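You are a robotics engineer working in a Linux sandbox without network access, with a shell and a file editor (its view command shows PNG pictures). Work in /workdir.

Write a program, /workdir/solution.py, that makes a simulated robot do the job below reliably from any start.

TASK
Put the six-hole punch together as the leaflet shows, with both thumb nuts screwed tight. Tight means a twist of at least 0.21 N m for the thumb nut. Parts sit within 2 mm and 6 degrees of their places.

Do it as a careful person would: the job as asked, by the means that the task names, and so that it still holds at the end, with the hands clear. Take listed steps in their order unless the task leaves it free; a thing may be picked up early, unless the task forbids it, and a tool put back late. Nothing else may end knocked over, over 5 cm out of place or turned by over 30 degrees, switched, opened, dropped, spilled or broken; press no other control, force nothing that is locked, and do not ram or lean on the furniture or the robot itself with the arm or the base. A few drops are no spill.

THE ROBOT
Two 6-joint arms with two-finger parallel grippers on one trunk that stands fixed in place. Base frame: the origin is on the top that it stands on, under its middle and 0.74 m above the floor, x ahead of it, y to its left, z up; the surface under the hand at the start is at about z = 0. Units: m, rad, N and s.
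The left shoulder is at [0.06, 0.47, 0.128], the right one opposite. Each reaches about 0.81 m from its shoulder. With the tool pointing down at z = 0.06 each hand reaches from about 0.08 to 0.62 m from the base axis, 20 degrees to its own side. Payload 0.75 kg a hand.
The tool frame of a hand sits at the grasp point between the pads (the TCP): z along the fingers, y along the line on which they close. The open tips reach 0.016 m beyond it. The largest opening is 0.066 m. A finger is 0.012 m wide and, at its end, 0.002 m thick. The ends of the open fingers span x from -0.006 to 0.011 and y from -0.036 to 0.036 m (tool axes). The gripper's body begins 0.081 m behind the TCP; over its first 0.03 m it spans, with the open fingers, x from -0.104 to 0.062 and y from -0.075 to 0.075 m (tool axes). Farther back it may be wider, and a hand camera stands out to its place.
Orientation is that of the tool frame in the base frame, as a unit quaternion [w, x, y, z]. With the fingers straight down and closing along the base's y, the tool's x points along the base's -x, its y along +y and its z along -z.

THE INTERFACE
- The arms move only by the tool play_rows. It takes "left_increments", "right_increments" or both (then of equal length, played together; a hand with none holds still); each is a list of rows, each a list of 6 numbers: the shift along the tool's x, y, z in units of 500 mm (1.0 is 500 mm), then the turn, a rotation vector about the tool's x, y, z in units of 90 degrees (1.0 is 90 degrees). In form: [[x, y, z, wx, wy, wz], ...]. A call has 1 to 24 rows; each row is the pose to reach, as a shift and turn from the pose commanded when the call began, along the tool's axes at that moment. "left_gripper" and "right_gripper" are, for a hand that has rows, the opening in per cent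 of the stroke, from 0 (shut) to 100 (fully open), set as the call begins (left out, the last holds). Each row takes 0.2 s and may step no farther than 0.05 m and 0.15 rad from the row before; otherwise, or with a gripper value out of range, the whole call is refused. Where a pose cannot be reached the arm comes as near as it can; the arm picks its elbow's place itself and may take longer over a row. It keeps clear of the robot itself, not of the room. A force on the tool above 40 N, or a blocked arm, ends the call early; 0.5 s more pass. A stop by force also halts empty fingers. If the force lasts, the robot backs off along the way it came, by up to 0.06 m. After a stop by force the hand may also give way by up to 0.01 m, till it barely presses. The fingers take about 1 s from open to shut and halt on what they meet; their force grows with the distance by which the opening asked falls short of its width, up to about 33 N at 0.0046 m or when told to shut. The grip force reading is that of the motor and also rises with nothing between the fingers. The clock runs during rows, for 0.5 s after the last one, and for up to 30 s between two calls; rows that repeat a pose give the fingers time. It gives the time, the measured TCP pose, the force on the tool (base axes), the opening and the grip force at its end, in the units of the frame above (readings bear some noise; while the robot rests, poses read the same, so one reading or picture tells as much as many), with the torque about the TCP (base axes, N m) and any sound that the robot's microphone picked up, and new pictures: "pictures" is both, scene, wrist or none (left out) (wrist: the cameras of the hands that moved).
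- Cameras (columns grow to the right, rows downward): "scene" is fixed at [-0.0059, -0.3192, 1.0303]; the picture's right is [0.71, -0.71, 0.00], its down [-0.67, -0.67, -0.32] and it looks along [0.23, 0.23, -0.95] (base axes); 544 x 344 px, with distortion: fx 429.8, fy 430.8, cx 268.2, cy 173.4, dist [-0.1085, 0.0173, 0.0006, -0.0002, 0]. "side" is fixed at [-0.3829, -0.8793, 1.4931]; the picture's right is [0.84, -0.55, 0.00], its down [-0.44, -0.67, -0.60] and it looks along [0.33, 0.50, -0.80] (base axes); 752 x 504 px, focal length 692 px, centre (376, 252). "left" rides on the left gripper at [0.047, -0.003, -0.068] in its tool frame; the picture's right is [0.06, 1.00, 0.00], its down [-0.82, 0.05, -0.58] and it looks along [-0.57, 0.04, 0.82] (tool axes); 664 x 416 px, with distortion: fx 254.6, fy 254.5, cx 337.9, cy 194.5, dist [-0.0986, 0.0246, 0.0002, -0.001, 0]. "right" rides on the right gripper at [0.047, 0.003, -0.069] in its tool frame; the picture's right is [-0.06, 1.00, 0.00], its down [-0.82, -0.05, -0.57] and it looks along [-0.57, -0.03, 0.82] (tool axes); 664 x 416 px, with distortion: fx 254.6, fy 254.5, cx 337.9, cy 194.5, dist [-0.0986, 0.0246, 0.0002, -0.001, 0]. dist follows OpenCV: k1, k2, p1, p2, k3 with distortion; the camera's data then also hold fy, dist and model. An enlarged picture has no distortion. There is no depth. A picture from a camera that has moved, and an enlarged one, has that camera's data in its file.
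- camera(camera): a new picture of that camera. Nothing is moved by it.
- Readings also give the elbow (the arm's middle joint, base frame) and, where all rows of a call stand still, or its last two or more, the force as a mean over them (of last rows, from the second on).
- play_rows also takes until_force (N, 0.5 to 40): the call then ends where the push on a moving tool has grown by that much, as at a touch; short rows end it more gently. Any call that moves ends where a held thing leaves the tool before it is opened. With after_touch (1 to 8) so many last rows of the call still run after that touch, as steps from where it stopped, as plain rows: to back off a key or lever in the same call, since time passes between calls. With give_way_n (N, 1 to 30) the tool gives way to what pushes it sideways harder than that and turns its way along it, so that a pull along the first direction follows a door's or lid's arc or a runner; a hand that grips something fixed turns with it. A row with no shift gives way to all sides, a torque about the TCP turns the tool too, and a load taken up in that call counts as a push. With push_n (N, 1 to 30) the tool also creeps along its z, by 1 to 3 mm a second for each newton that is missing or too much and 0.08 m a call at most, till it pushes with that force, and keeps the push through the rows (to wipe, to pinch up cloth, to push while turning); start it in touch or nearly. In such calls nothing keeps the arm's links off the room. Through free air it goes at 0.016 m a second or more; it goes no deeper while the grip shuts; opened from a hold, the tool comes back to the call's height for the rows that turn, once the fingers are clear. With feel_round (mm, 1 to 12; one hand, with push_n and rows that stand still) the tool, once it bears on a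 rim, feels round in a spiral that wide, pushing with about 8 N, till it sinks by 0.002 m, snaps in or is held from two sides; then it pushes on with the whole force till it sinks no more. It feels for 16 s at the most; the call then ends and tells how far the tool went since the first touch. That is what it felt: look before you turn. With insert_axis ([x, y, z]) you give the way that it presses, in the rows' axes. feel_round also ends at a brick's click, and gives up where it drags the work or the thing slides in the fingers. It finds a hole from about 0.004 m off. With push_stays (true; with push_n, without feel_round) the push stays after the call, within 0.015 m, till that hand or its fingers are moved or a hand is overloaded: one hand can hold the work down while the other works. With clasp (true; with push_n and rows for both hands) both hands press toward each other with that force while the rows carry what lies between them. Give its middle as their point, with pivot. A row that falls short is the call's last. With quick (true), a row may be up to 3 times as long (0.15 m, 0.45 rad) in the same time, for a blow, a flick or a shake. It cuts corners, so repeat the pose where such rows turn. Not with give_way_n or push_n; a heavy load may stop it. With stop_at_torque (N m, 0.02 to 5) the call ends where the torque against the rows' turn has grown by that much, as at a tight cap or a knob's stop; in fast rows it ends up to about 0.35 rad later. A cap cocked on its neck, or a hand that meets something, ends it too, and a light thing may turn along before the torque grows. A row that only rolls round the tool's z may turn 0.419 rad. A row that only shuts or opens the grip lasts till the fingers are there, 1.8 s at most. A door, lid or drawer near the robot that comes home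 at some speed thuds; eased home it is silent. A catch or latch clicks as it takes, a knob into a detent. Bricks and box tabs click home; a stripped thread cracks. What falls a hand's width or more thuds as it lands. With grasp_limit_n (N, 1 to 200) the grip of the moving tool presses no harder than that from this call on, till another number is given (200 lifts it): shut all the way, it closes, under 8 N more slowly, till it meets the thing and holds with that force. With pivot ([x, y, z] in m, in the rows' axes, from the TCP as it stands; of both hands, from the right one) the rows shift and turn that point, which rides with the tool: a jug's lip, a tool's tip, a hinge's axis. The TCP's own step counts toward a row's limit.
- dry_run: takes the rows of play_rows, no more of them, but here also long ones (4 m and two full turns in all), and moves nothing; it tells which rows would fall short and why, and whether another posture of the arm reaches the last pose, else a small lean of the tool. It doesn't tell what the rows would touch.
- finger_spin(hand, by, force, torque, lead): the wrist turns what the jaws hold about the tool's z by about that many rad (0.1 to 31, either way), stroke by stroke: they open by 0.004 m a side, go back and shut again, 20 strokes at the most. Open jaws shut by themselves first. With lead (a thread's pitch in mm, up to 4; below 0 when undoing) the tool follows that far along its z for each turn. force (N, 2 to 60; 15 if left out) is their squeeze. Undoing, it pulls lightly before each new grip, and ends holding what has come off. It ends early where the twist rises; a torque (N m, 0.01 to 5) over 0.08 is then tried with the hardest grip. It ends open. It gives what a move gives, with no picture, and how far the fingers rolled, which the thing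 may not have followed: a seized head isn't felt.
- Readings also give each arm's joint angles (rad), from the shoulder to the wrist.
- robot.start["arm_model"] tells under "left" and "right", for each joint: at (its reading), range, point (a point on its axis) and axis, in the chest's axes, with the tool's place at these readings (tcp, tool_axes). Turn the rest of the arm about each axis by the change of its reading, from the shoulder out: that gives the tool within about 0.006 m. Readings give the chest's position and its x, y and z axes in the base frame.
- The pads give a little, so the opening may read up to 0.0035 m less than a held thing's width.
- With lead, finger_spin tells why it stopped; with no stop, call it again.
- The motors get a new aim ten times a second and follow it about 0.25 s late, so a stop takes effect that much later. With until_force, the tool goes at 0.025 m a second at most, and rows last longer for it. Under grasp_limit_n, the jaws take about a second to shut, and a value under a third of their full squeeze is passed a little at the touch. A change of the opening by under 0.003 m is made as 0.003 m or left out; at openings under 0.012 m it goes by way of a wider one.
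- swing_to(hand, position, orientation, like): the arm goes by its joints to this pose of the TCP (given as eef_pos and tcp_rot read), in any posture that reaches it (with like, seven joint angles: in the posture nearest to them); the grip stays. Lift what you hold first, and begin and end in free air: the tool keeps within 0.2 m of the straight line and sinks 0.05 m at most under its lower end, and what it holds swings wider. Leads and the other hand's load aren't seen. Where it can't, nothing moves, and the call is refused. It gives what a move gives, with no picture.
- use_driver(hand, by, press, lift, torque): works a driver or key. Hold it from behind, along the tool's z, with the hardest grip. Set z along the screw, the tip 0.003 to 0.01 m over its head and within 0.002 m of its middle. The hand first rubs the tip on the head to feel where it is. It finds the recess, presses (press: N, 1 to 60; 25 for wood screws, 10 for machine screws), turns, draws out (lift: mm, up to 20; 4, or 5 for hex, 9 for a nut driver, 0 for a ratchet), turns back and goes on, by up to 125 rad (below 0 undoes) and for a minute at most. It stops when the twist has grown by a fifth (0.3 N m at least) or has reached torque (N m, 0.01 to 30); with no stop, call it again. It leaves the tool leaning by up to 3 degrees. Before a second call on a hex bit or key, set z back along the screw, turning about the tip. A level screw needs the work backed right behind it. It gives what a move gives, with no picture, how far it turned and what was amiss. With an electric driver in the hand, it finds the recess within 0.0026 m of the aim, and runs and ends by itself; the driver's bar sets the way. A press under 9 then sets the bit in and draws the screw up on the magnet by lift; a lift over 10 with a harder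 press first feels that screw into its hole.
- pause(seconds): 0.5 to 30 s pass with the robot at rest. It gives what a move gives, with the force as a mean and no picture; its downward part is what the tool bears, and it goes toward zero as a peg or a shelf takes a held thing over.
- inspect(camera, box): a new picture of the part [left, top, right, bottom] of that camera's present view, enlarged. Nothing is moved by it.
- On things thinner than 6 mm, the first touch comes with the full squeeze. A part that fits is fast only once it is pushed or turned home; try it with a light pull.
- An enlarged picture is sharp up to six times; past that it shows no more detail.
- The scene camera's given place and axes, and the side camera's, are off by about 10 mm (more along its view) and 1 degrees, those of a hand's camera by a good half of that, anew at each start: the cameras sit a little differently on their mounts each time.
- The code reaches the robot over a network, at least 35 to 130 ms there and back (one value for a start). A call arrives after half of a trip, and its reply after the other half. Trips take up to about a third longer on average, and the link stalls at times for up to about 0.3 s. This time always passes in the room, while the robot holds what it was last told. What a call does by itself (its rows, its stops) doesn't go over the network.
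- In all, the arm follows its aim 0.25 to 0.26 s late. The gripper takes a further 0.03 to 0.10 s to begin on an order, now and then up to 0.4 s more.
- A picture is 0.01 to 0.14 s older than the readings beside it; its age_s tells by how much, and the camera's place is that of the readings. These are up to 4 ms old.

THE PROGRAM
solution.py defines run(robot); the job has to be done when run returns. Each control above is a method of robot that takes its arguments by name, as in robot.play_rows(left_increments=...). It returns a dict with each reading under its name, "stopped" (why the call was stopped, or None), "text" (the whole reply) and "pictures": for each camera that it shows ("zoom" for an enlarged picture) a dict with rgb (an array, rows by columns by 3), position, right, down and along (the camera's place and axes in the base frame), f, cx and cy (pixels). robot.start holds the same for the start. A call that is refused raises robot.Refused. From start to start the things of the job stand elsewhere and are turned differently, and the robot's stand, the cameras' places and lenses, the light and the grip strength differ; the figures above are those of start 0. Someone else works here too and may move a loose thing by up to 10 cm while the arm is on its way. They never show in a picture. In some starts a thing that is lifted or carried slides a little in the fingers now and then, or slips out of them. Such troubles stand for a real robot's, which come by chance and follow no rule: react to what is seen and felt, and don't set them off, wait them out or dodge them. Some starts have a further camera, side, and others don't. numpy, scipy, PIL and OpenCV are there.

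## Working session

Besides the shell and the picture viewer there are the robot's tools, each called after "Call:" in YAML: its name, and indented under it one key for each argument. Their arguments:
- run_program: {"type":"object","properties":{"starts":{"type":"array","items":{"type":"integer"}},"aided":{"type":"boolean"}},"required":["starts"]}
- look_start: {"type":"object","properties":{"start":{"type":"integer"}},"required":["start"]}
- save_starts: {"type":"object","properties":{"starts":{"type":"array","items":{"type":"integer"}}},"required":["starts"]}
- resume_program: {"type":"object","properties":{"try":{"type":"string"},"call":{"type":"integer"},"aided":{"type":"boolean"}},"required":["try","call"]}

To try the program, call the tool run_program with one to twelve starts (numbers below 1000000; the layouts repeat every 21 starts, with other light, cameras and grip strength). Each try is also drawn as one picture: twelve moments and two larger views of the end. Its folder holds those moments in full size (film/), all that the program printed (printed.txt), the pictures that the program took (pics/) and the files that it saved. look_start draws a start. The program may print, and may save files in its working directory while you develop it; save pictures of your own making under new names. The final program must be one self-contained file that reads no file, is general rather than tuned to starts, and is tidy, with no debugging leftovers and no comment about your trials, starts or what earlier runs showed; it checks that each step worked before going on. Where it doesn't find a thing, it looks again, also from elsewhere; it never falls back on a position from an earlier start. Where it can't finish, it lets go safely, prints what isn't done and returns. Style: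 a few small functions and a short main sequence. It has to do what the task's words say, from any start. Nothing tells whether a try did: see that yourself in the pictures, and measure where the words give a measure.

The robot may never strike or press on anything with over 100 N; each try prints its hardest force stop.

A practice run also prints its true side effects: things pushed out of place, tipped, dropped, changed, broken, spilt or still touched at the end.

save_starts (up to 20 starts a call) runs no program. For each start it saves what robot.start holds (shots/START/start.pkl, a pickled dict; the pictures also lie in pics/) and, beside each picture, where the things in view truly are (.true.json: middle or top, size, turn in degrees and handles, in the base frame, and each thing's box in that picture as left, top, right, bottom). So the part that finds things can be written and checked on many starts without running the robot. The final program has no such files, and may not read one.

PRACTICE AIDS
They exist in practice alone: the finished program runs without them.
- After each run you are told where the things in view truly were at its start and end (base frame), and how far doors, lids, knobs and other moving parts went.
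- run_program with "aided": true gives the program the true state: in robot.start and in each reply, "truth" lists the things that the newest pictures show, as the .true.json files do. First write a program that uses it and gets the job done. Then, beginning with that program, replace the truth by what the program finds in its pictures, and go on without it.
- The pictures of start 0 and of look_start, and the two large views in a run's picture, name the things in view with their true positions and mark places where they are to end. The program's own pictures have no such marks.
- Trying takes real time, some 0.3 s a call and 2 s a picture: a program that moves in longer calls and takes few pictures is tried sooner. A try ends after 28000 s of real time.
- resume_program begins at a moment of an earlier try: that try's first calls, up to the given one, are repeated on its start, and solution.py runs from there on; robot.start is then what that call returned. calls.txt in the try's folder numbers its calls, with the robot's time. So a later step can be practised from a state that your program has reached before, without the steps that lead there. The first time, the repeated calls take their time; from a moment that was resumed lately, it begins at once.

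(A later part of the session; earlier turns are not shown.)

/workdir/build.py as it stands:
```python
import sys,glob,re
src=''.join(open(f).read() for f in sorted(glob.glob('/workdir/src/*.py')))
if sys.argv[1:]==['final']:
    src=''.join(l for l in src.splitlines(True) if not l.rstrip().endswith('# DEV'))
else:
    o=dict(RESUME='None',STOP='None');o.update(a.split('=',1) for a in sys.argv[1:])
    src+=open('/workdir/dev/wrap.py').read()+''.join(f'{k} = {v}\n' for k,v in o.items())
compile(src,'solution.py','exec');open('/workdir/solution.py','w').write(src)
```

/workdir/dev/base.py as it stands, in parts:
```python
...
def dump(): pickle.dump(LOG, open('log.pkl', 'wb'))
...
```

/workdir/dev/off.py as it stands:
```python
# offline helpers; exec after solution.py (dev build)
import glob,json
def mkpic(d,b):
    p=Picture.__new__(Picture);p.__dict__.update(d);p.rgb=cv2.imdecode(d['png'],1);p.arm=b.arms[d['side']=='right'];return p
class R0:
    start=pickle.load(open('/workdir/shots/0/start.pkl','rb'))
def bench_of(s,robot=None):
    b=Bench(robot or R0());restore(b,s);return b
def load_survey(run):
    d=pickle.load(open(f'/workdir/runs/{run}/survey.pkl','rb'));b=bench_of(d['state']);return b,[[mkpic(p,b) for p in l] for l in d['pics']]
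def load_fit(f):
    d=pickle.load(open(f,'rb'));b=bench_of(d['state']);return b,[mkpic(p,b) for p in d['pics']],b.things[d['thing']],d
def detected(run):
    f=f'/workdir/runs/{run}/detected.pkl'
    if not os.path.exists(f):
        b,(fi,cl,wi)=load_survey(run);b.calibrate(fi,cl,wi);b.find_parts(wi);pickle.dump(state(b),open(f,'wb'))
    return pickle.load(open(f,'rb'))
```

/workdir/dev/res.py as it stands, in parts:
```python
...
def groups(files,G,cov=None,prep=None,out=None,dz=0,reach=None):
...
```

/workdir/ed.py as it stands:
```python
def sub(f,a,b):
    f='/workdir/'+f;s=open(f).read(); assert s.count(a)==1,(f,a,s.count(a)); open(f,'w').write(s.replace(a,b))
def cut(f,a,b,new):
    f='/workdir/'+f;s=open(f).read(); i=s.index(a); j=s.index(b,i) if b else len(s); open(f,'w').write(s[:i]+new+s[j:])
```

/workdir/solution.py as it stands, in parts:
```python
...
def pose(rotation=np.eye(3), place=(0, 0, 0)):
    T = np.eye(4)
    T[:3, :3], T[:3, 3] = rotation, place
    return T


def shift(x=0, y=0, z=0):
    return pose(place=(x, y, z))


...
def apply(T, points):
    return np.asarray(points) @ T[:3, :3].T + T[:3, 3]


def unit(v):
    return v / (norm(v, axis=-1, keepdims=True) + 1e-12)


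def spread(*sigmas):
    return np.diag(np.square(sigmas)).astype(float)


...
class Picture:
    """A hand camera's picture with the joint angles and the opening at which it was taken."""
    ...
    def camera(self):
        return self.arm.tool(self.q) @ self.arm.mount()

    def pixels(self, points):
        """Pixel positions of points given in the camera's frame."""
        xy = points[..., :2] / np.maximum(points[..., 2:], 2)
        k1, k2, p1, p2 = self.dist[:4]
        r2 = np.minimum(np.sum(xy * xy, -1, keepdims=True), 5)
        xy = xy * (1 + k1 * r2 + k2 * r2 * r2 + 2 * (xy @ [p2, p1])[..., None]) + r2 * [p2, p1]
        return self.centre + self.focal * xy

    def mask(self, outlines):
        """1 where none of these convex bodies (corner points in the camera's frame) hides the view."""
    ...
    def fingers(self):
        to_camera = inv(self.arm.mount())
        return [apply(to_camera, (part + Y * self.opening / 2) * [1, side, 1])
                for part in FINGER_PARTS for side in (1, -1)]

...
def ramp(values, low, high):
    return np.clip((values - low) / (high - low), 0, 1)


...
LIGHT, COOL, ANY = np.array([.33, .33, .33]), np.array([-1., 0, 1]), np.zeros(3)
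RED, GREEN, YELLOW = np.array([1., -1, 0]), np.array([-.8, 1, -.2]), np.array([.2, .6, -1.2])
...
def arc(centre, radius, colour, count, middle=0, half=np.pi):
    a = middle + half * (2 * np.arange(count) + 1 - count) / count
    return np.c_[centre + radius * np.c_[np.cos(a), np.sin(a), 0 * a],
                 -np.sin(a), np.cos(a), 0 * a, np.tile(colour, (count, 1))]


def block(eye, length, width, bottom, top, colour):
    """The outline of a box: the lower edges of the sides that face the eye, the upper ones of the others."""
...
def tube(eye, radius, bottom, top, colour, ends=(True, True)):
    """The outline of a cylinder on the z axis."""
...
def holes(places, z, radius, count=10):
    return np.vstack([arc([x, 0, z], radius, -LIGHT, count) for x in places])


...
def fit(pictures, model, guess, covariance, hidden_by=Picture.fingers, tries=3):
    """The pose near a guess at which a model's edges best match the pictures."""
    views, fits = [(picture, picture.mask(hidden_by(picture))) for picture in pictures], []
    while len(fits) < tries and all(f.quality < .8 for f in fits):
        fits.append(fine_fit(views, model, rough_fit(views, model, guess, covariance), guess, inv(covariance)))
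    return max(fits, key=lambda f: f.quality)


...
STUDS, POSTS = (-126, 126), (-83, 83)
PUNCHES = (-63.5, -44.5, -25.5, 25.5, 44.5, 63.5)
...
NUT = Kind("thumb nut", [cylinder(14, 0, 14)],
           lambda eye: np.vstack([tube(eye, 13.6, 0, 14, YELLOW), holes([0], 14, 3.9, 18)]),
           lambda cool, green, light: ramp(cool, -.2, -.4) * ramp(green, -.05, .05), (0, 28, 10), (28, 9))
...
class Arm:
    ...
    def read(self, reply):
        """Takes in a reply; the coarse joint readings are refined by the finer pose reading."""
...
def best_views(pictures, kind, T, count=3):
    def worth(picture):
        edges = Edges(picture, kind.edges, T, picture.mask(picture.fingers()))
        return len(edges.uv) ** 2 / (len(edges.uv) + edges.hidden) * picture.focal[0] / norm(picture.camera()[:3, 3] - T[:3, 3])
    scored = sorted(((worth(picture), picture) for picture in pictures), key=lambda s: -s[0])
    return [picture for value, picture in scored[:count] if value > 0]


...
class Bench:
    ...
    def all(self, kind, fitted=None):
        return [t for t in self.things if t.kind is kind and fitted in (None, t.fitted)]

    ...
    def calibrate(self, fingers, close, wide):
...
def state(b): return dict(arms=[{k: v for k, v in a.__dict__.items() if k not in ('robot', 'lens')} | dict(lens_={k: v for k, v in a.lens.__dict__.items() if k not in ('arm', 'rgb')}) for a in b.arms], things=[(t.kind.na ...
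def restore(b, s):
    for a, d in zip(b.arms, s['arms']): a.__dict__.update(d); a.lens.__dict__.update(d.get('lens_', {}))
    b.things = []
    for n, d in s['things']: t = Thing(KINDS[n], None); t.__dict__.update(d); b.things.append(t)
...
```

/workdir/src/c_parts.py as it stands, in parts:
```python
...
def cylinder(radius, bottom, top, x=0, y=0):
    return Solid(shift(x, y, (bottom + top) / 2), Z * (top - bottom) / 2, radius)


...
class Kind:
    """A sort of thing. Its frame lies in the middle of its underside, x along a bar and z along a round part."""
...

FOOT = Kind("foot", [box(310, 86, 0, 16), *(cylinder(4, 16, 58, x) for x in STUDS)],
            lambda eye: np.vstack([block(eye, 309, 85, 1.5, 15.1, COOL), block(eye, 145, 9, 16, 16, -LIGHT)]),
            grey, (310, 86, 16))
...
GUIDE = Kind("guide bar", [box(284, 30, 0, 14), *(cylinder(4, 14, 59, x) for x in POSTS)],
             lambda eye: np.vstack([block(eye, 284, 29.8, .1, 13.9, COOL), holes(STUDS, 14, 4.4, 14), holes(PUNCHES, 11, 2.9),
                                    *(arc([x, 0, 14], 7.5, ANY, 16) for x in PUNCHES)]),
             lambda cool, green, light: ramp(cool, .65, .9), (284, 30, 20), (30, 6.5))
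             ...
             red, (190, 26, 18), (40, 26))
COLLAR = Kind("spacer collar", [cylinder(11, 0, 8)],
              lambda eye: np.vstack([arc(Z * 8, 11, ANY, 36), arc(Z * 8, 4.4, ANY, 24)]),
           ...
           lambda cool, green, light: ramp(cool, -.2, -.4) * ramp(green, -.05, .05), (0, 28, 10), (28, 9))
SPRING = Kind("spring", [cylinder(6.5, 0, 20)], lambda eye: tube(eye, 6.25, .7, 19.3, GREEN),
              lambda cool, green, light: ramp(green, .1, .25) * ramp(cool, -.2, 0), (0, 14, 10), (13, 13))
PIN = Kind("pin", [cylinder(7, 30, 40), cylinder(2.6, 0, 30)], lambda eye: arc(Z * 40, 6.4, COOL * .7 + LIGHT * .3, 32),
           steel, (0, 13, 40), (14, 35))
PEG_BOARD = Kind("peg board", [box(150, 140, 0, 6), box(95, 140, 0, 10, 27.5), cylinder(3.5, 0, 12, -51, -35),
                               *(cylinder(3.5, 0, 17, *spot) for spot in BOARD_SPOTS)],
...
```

View /workdir/v/a.png

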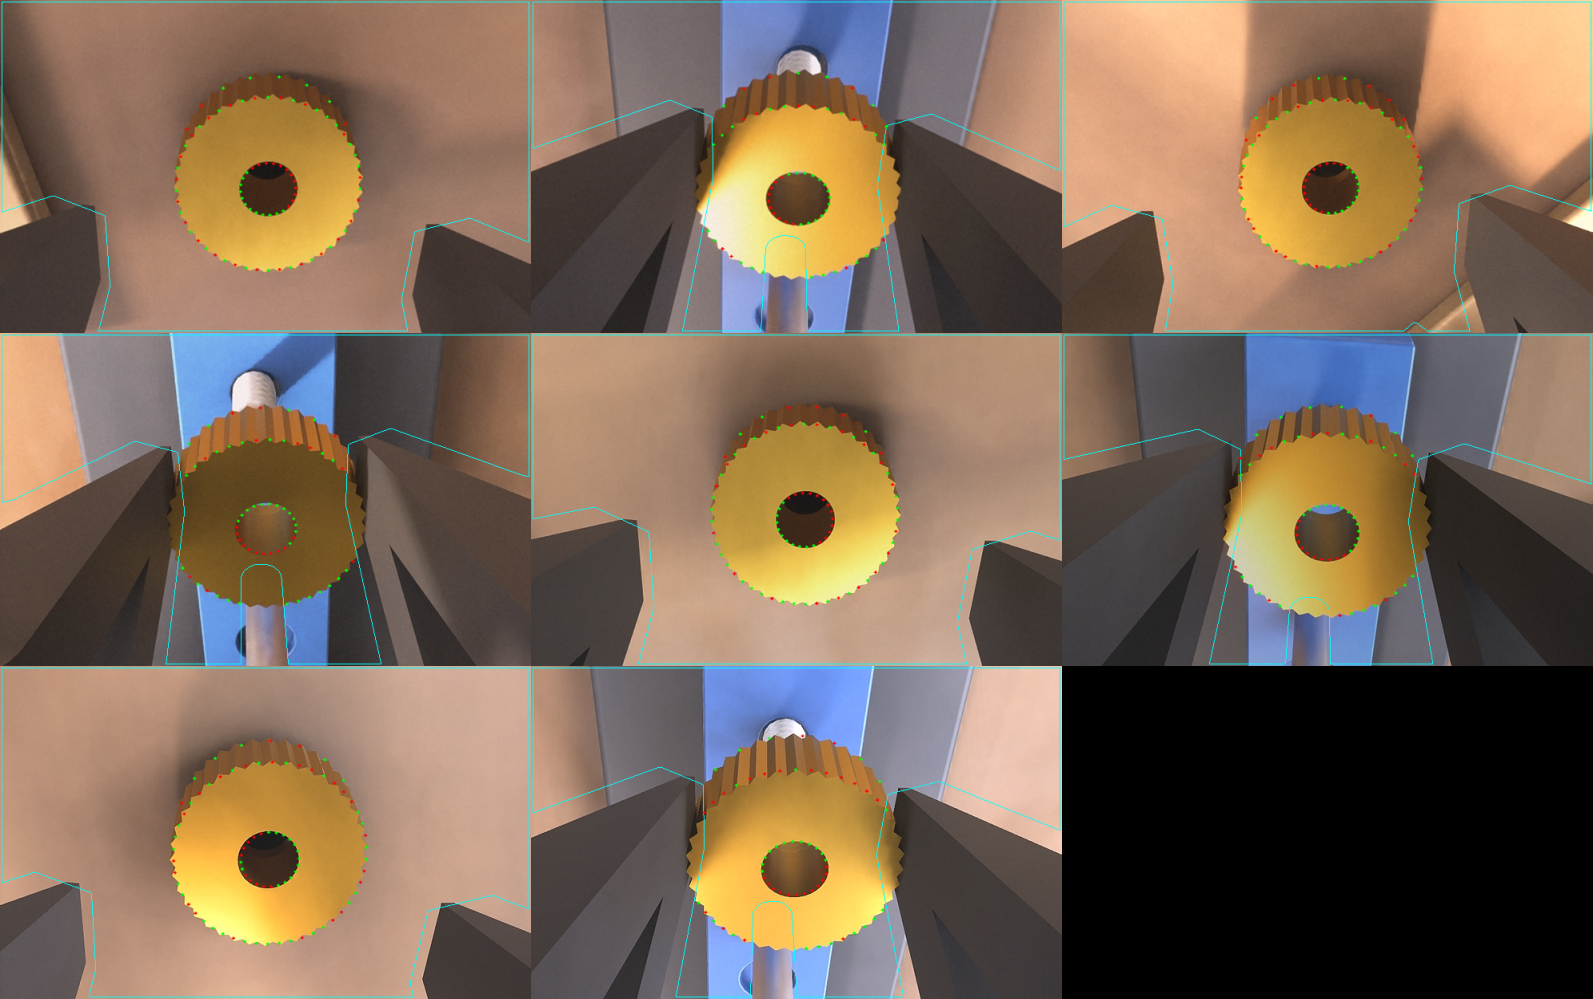

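```bash
cd /workdir && cat > dev/r2.py <<'E'
for f in('solution.py','dev/off.py','dev/res.py'):exec(open('/workdir/'+f).read())
ims=[]
for run in('010_start0','010_start1','010_start5','010_start7'):
    b,(fi,cl,wi)=load_survey(run);restore(b,detected(run))
    for t in b.all(NUT):
        V=best_views(wi+cl,NUT,t.pose,8);out=[]
        for r in(13.6,14.2):
            m=lambda e:np.vstack([arc(Z*10,4.35*r/13.6,ANY,24),arc(Z*10,r,ANY,48)])
            F=fit(V,m,t.pose@shift(z=2),spread(2,2,3,.002,.002,.001));out+=['r%.1f top %.1f q%.2f'%(r,F.pose[2,3]+10,F.quality)]
        print(run,out,len(V))
        p=min(V,key=lambda p:unit(p.camera()[:3,3]-t.pose[:3,3])[2]);c=p.pixels(apply(inv(p.camera()),t.pose[:3,3]+7*Z))
        ims.append(cv2.resize(cv2.getRectSubPix(p.rgb[:,:,::-1].copy(),(90,90),tuple(map(float,c))),(300,300),interpolation=cv2.INTER_CUBIC))
cv2.imwrite('/workdir/v/a.png',np.vstack([np.hstack(ims[:4]),np.hstack(ims[4:8])]))
E
export OMP_NUM_THREADS=1; python3 dev/r2.py
```

```text
010_start0 ['r13.6 top 13.7 q0.98', 'r14.2 top 13.2 q0.77'] 8
010_start0 ['r13.6 top 13.6 q0.97', 'r14.2 top 13.5 q0.90'] 8
010_start1 ['r13.6 top 13.8 q0.99', 'r14.2 top 13.2 q0.87'] 8
010_start1 ['r13.6 top 14.6 q0.95', 'r14.2 top 13.9 q0.75'] 7
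010_start5 ['r13.6 top 14.6 q0.81', 'r14.2 top 14.1 q0.74'] 6
010_start5 ['r13.6 top 13.5 q0.95', 'r14.2 top 13.4 q0.89'] 8
010_start7 ['r13.6 top 13.9 q0.95', 'r14.2 top 13.9 q0.81'] 7
010_start7 ['r13.6 top 13.5 q0.96', 'r14.2 top 13.1 q0.91'] 8
```

View /workdir/v/a.png

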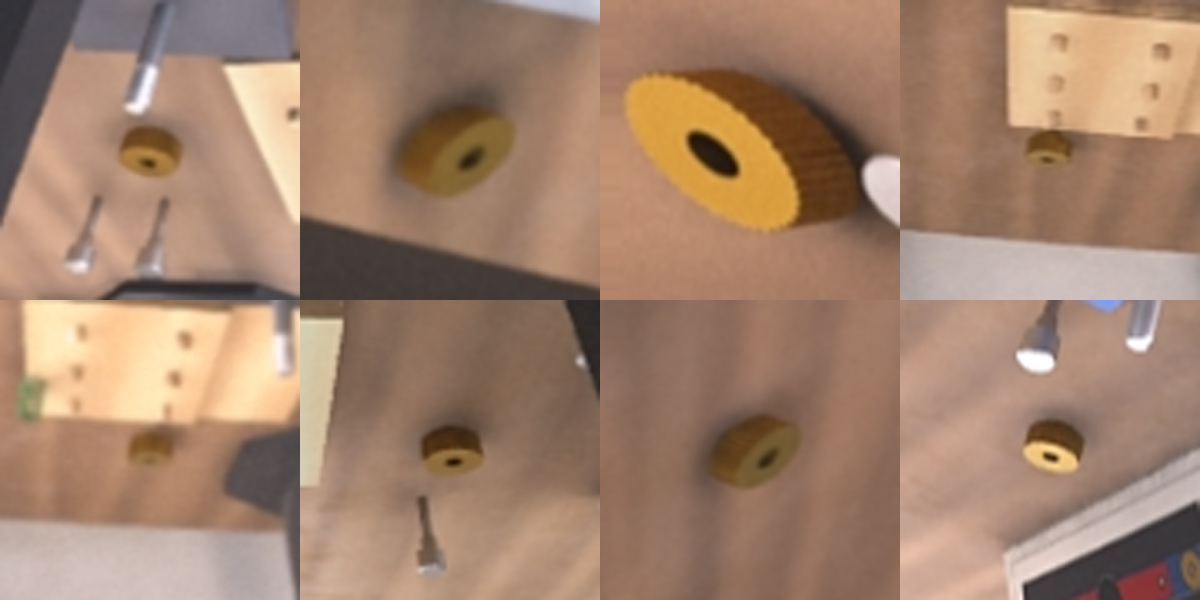

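```bash
cd /workdir && cat > dev/r1.py <<'E'
for f in('solution.py','dev/off.py','dev/res.py'):exec(open('/workdir/'+f).read())
def side(eye,r,a,b,c): return tube(eye,r,a,b,c,(False,False))
def end(eye,r,a,b,c,k): 
    t=tube(eye,r,a,b,c,(k==0,k==1));return t[len(side(eye,r,a,b,c)):]
F=sorted(glob.glob('/workdir/runs/011_*/fits/*guide.pkl'));F=F[::4]
def ring(z,r,c): return lambda e:np.vstack([arc([x,0,z],r,c,16) for x in PUNCHES])
groups(F,dict(block=lambda e:block(e,284,29.8,.1,13.9,COOL),ends=lambda e:holes(STUDS,14,4.4,14),holes=lambda e:holes(PUNCHES,11,2.9),rim=ring(14,7.7,ANY)),out=1)
F=sorted(glob.glob('/workdir/runs/011_*/fits/*spring.pkl'))[::2]
groups(F,dict(side=lambda e:side(e,6.25,.7,19.3,GREEN),bot=lambda e:end(e,6.25,.7,19.3,GREEN,0),top=lambda e:end(e,6.25,.7,19.3,GREEN,1)),prep=Picture.coils_filled)
F=sorted(glob.glob('/workdir/runs/011_*/fits/*spacer.pkl'))[::2]
groups(F,dict(top=lambda e:arc(Z*8,11,ANY,36),hole=lambda e:arc(Z*8,4.4,ANY,24),bot=lambda e:end(e,11,0,8,ANY,0)))
E
export OMP_NUM_THREADS=1; python3 dev/r1.py
```

```text
1 0159 q0.53  0.05( 96%) -1.22(  7%)  0.06(100%) -0.81(  3%) [-0.1  0.2  0.3 -0.1  1.3] z11.9
1 0175 q0.55  0.15(100%)      -       0.13( 82%) -0.63( 20%) [ 0.1  0.  -0.5  0.1 -7.6] z34.1
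2 0167 q0.55  0.07( 94%)  1.31(  0%)  0.06( 76%) -0.66( 21%) [-0.2  0.1  1.8 -0.2  8.2] z67.4
2 0181 q0.61  0.00(100%)      -       0.06( 92%) -0.68( 13%) [-0.7  0.   0.4 -0.  -3.5] z29.2
5 0179 q0.59  0.05( 96%)  0.26( 64%)  0.16( 88%) -0.63( 11%) [ 0.   0.   0.1 -0.5 -8. ] z56.7
5 0187 q0.63  0.03(100%)      -       0.19( 93%) -0.68( 15%) [-0.1 -0.  -0.  -0.4 -3.8] z28.8
5 0379 q0.76  0.07(100%)      -       0.15( 91%) -0.59( 66%) [-0.7  0.1 -1.5  0.   1.9] z28.5
7 0158 q0.52  0.00( 95%)  0.18( 28%)  0.15( 98%) -0.74(  1%) [ 0.1  0.2 -0.2 -0.  -1.8] z10.8
7 0176 q0.54 -0.07(100%)      -       0.16( 60%) -0.70( 27%) [-0.2  0.   0.  -1.1  1.6] z42.8
['block', 'ends', 'holes', 'rim']
5 0330 q0.76 -0.03( 90%) -0.15( 55%) -0.03(100%) [ 0.1  0.4 -2.2  0.5 -0.3] z8.7
5 0348 q0.78  0.01( 95%) -0.16( 50%) -0.01(100%) [-0.   0.9  0.   5.4  4.7] z39.7
5 0360 q0.64      -       0.00(100%)  0.03( 66%) [  0.3   0.2  -0.1  -0.7 -15.5] z55.1
5 0372 q0.84 -0.01(100%)  0.01(100%)  0.00(100%) [ 0.6 -0.1 -0.2  0.3  0.2] z-1.9
5 0386 q0.71  0.02(100%) -0.11( 33%)  0.00( 91%) [-1.2  0.6  0.6 10.5 -7.8] z40.3
5 0401 q0.57      -       0.03(100%) -0.00(100%) [ -0.2  -0.1   1.5 -16.3 -17.5] z60.9
5 0414 q0.80  0.01(100%) -0.04(100%) -0.05( 75%) [ 1.1  0.3 -1.  -0.1 -0.4] z-0.5
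5 0435 q0.65  0.02(100%) -0.24( 33%) -0.01( 66%) [ -0.9   0.5   0.8  -1.7 -12.2] z40.8
5 0446 q0.33      -      -0.00( 85%)  0.02( 16%) [-1.7  0.2  6.6 -1.7 90.1] z64.9
['side', 'bot', 'top']
1 0118 q0.87 -0.00( 94%)  0.02(100%) -0.02(100%) [-0.1 -0.1 -0.1 -0.2 -0.2] z-0.6
1 0133 q0.73 -0.01( 96%)  0.03(100%) -0.02( 44%) [ 0.6 -0.5 -0.8 -0.4 -2.4] z21.6
1 0147 q0.70 -0.01( 54%)  0.02(100%) -0.00(100%) [-0.  -0.  -0.2  0.2 -2.1] z71.5
2 0117 q0.87 -0.01( 94%)  0.01(100%)  0.00( 87%) [ 0.2  0.3 -0.8 -0.2  0.1] z-1.1
2 0133 q0.59 -0.01( 70%)  0.10(100%) -0.03( 62%) [ 0.8 -0.1 -0.9  2.8 -2.3] z21.7
2 0144 q0.85 -0.00(100%)  0.01( 95%)  0.01(100%) [ 0.3  0.   0.  -0.2 -1.8] z75.2
5 0124 q0.88 -0.01( 97%)  0.01(100%) -0.03(100%) [ 1.   0.3 -1.2 -0.  -0.1] z0.5
5 0142 q0.68 -0.00( 83%)  0.03(100%) -0.00( 62%) [-0.3  0.1 -0.7  2.  -0. ] z21.4
5 0153 q0.75 -0.01( 90%)  0.01( 83%)  0.01( 85%) [ 0.1 -0.   0.2 -0.1  2.9] z72.6
7 0116 q0.90 -0.01( 97%)  0.02(100%)  0.00(100%) [ 0.  -0.1  0.1  0.3  0.1] z-0.6
7 0133 q0.48 -0.00( 46%)  0.02( 66%) -0.02( 88%) [ 0.1  0.2 -0.8 -2.8  2. ] z21.5
7 0144 q0.81 -0.01( 95%)  0.03(100%) -0.01( 57%) [ 0.   0.1 -0.2 -0.4  0.8] z75.6
['top', 'hole', 'bot']
```

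View /workdir/v/a.png

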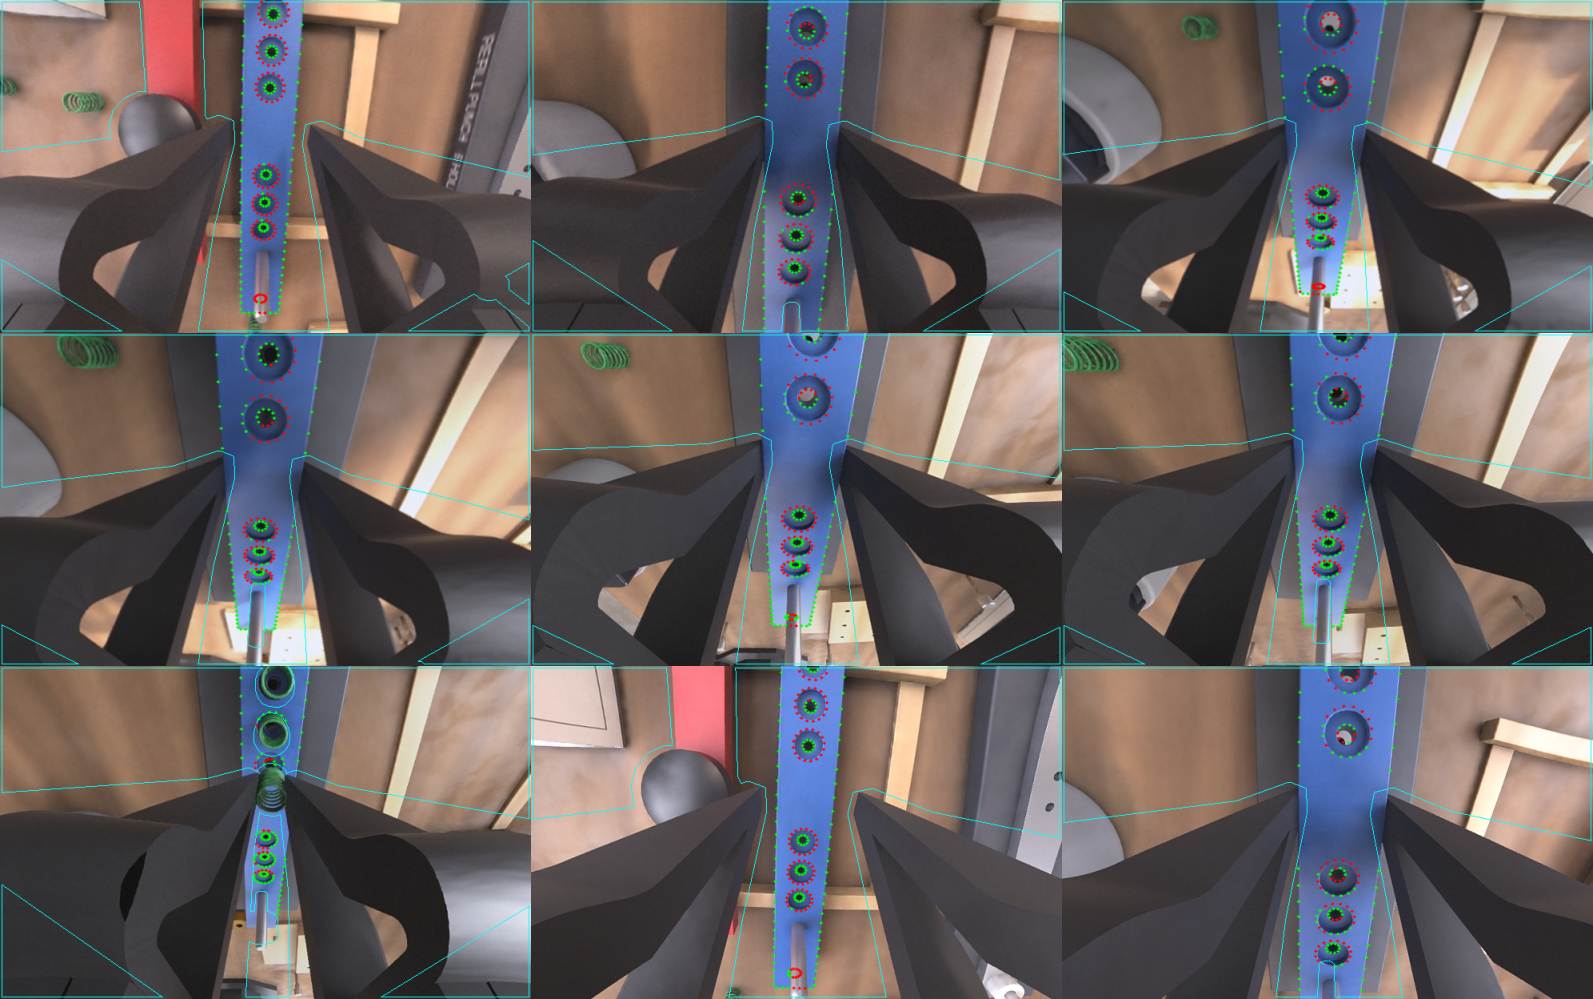

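```bash
cd /workdir && python3 - <<'E'
from ed import *
sub('src/c_parts.py','block(eye, 309, 85, 1.5, 15.1, COOL), block(eye, 145, 9, 16, 16, -LIGHT)','block(eye, 309, 85, 2.4, 16, COOL), block(eye, 145, 9, 16.9, 16.9, -LIGHT)')
sub('src/c_parts.py','holes(PUNCHES, 11, 2.9),','holes(PUNCHES, 11, 3),')
sub('src/c_parts.py','arc([x, 0, 14], 7.5, ANY, 16)','arc([x, 0, 14], 7.05, ANY, 12)')
cut('src/c_parts.py','COLLAR = Kind(','SPRING = Kind(','''COLLAR = Kind("spacer collar", [cylinder(11, 0, 8)], lambda eye: ring(eye, 4.4, 11, 0, 8), steel, (0, 22, 8), (22, 6.5))
NUT = Kind("thumb nut", [cylinder(14, 0, 15)], lambda eye: ring(eye, 4.35, 13.6, 5, 15),
           lambda cool, green, light: ramp(cool, -.2, -.4) * ramp(green, -.05, .05), (0, 28, 12), (28, 11))
''')
cut('src/c_parts.py','PIN = Kind(','PEG_BOARD = Kind(','''PIN = Kind("pin", [cylinder(7, 30, 40), cylinder(2.6, 0, 30)], pin_edges, steel, (0, 13, 40), (14, 35))
''')
sub('src/c_parts.py','''FOOT = Kind("foot"''','''def ring(eye, inner, outer, bottom, top):
    face = Z * (top if eye[2] > (bottom + top) / 2 else bottom)
    return np.vstack([tube(eye, outer, bottom, top, ANY, (eye[2] > bottom, eye[2] < top)),
                      arc(face, outer, ANY, 36), arc(face, inner, ANY, 24)])


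def pin_edges(eye):
    hidden = 4.4 * (eye[2] - 30) / norm(eye[:2])
    edges = [tube(eye, 7, 30, 39.1, ANY), tube(eye, 2.6, 0, np.clip(29 - hidden, 1, 20), ANY, (True, False))]
    return np.vstack(edges + [arc(Z * 40, 6.15, ANY, 28 * (eye[2] > 45))])


FOOT = Kind("foot"''')
E
python3 build.py; cat > dev/r2.py <<'E'
for f in('solution.py','dev/off.py','dev/res.py'):exec(open('/workdir/'+f).read())
ims=[]
run='009_start16';b,(fi,cl,wi)=load_survey(run);b.calibrate(fi,cl,wi)
for pl in([314,-367,6],[174,-282,40]):
    V=[]
    for p in wi+cl:
        c=p.pixels(apply(inv(p.camera()),pl));d=apply(inv(p.camera()),pl)
        if d[2]>0 and (c>10).all() and (c<p.size-10).all() and p.mask(p.fingers())[int(c[1]),int(c[0])]: V.append((p.focal[0]/norm(d),p,c))
    V=sorted(V,key=lambda v:-v[0])[:5]
    for s,p,c in V: ims.append(cv2.resize(cv2.getRectSubPix(p.rgb[:,:,::-1].copy(),(int(70*s),)*2,tuple(map(float,c))),(300,300),interpolation=cv2.INTER_CUBIC))
    ims+=[0*ims[0]]*(-len(ims)%5)
cv2.imwrite('/workdir/v/a.png',np.vstack([np.hstack(ims[:5]),np.hstack(ims[5:])]))
pickle.dump(state(b),open('/workdir/runs/009_start16/cal.pkl','wb'))
E
export OMP_NUM_THREADS=1; python3 dev/r2.py; head -13 runs/009_start16/log.txt | tail -6;  head -13 runs/009_start3/log.txt | tail -6
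```

```text
  90   thumb nut [272 362  -1] [  17 -122    1]
  90   spring [ 15 190   2] [ 96 212   0] [342 177  -3] [432 151  -4] [459  -9  -2] [442  56  -1]
  90   pin [ 174 -282    6] [ 266 -446    0] [  31 -226    1] [   4 -324    0] [  76 -135   -1]
  90   peg board [215 208  -2   0]
  90   pin block [ 216 -312    0    0]
  90   leaflet [ 455 -380   -2    1]
  90   thumb nut [306 416  -1] [ 309 -218    0]
  90   spring [365 207  -2] [159 302  10] [ 13 118   0] [275 253  -2] [442  70  -2] [112 220  11]L
  90   pin [ 102 -207    6] [ 341 -293   -1] [  -8 -204    2] [ -38 -306    2] [ 254 -388    0] [ 257 -443    0]
  90   peg board [151 250  -2   1]
  90   pin block [ 168 -261   -1    0]
  90   leaflet [ 410 -303   -1   -3]
```

View /workdir/v/a.png

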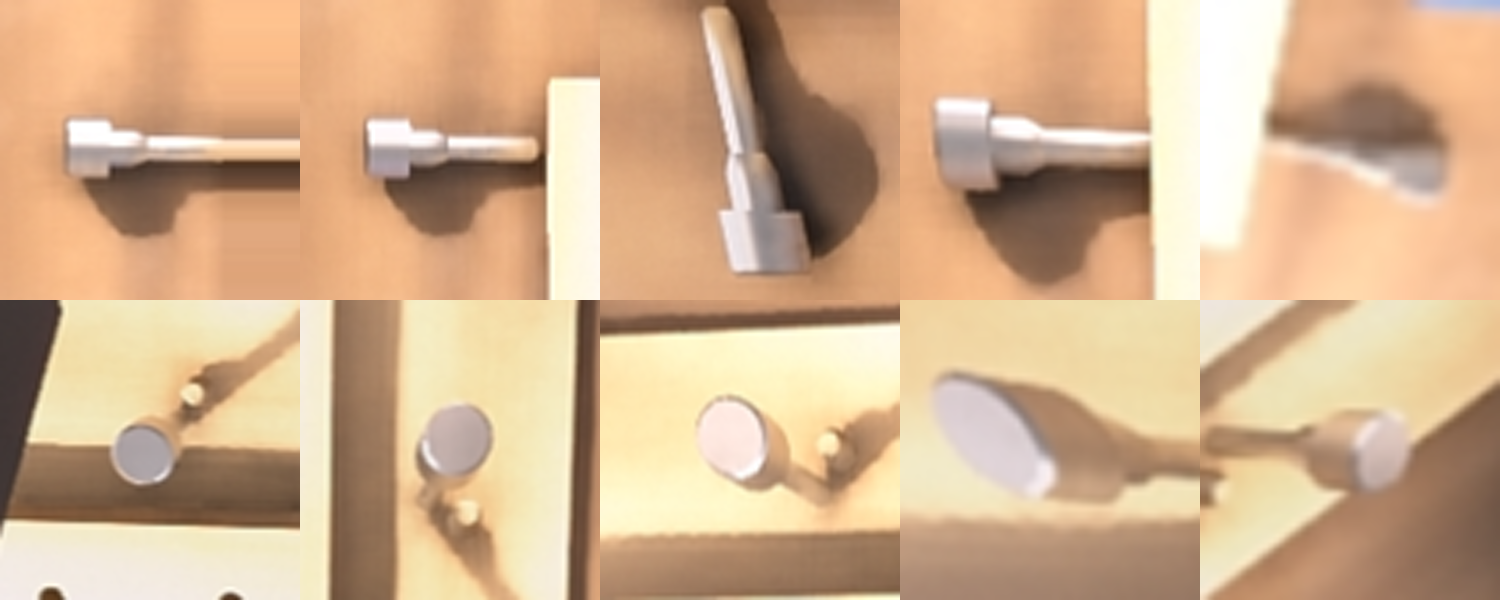

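```bash
cd /workdir; wc -l src/*.py dev/*.py; ls runs
```

```text
   104 src/a_geometry.py
   200 src/b_vision.py
   175 src/c_parts.py
   156 src/d_arm.py
    96 src/e_scene.py
    55 src/f_calib.py
    73 src/g_plan.py
   148 src/h_bench.py
   219 src/i_job.py
    31 dev/armfit.py
   122 dev/base.py
    23 dev/e1.py
    21 dev/e2.py
    32 dev/e3.py
    31 dev/e4.py
    26 dev/e5.py
    14 dev/e6.py
    48 dev/fake.py
    24 dev/fing.py
    25 dev/h.py
     6 dev/ld.py
    17 dev/off.py
    21 dev/plot.py
    11 dev/r1.py
    13 dev/r2.py
    22 dev/res.py
    65 dev/scenefit.py
    13 dev/t1.py
    16 dev/t2.py
    22 dev/t3.py
    16 dev/t4.py
    12 dev/t5.py
    17 dev/t6.py
    10 dev/t7.py
    17 dev/t8.py
    20 dev/t9.py
     7 dev/views.py
    46 dev/vis0.py
   108 dev/wrap.py
  2082 total
002_start3
003_start14
004_start12
004_start14
004_start17
005_start14
006_start11
006_start14
006_start18
006_start35
007_start12
007_start14
008_start0
008_start16
008_start3
008_start9
009_start0
009_start16
009_start3
009_start9
010_start0
010_start1
010_start10
010_start2
010_start5
010_start7
011_start1
011_start2
011_start5
011_start7
```

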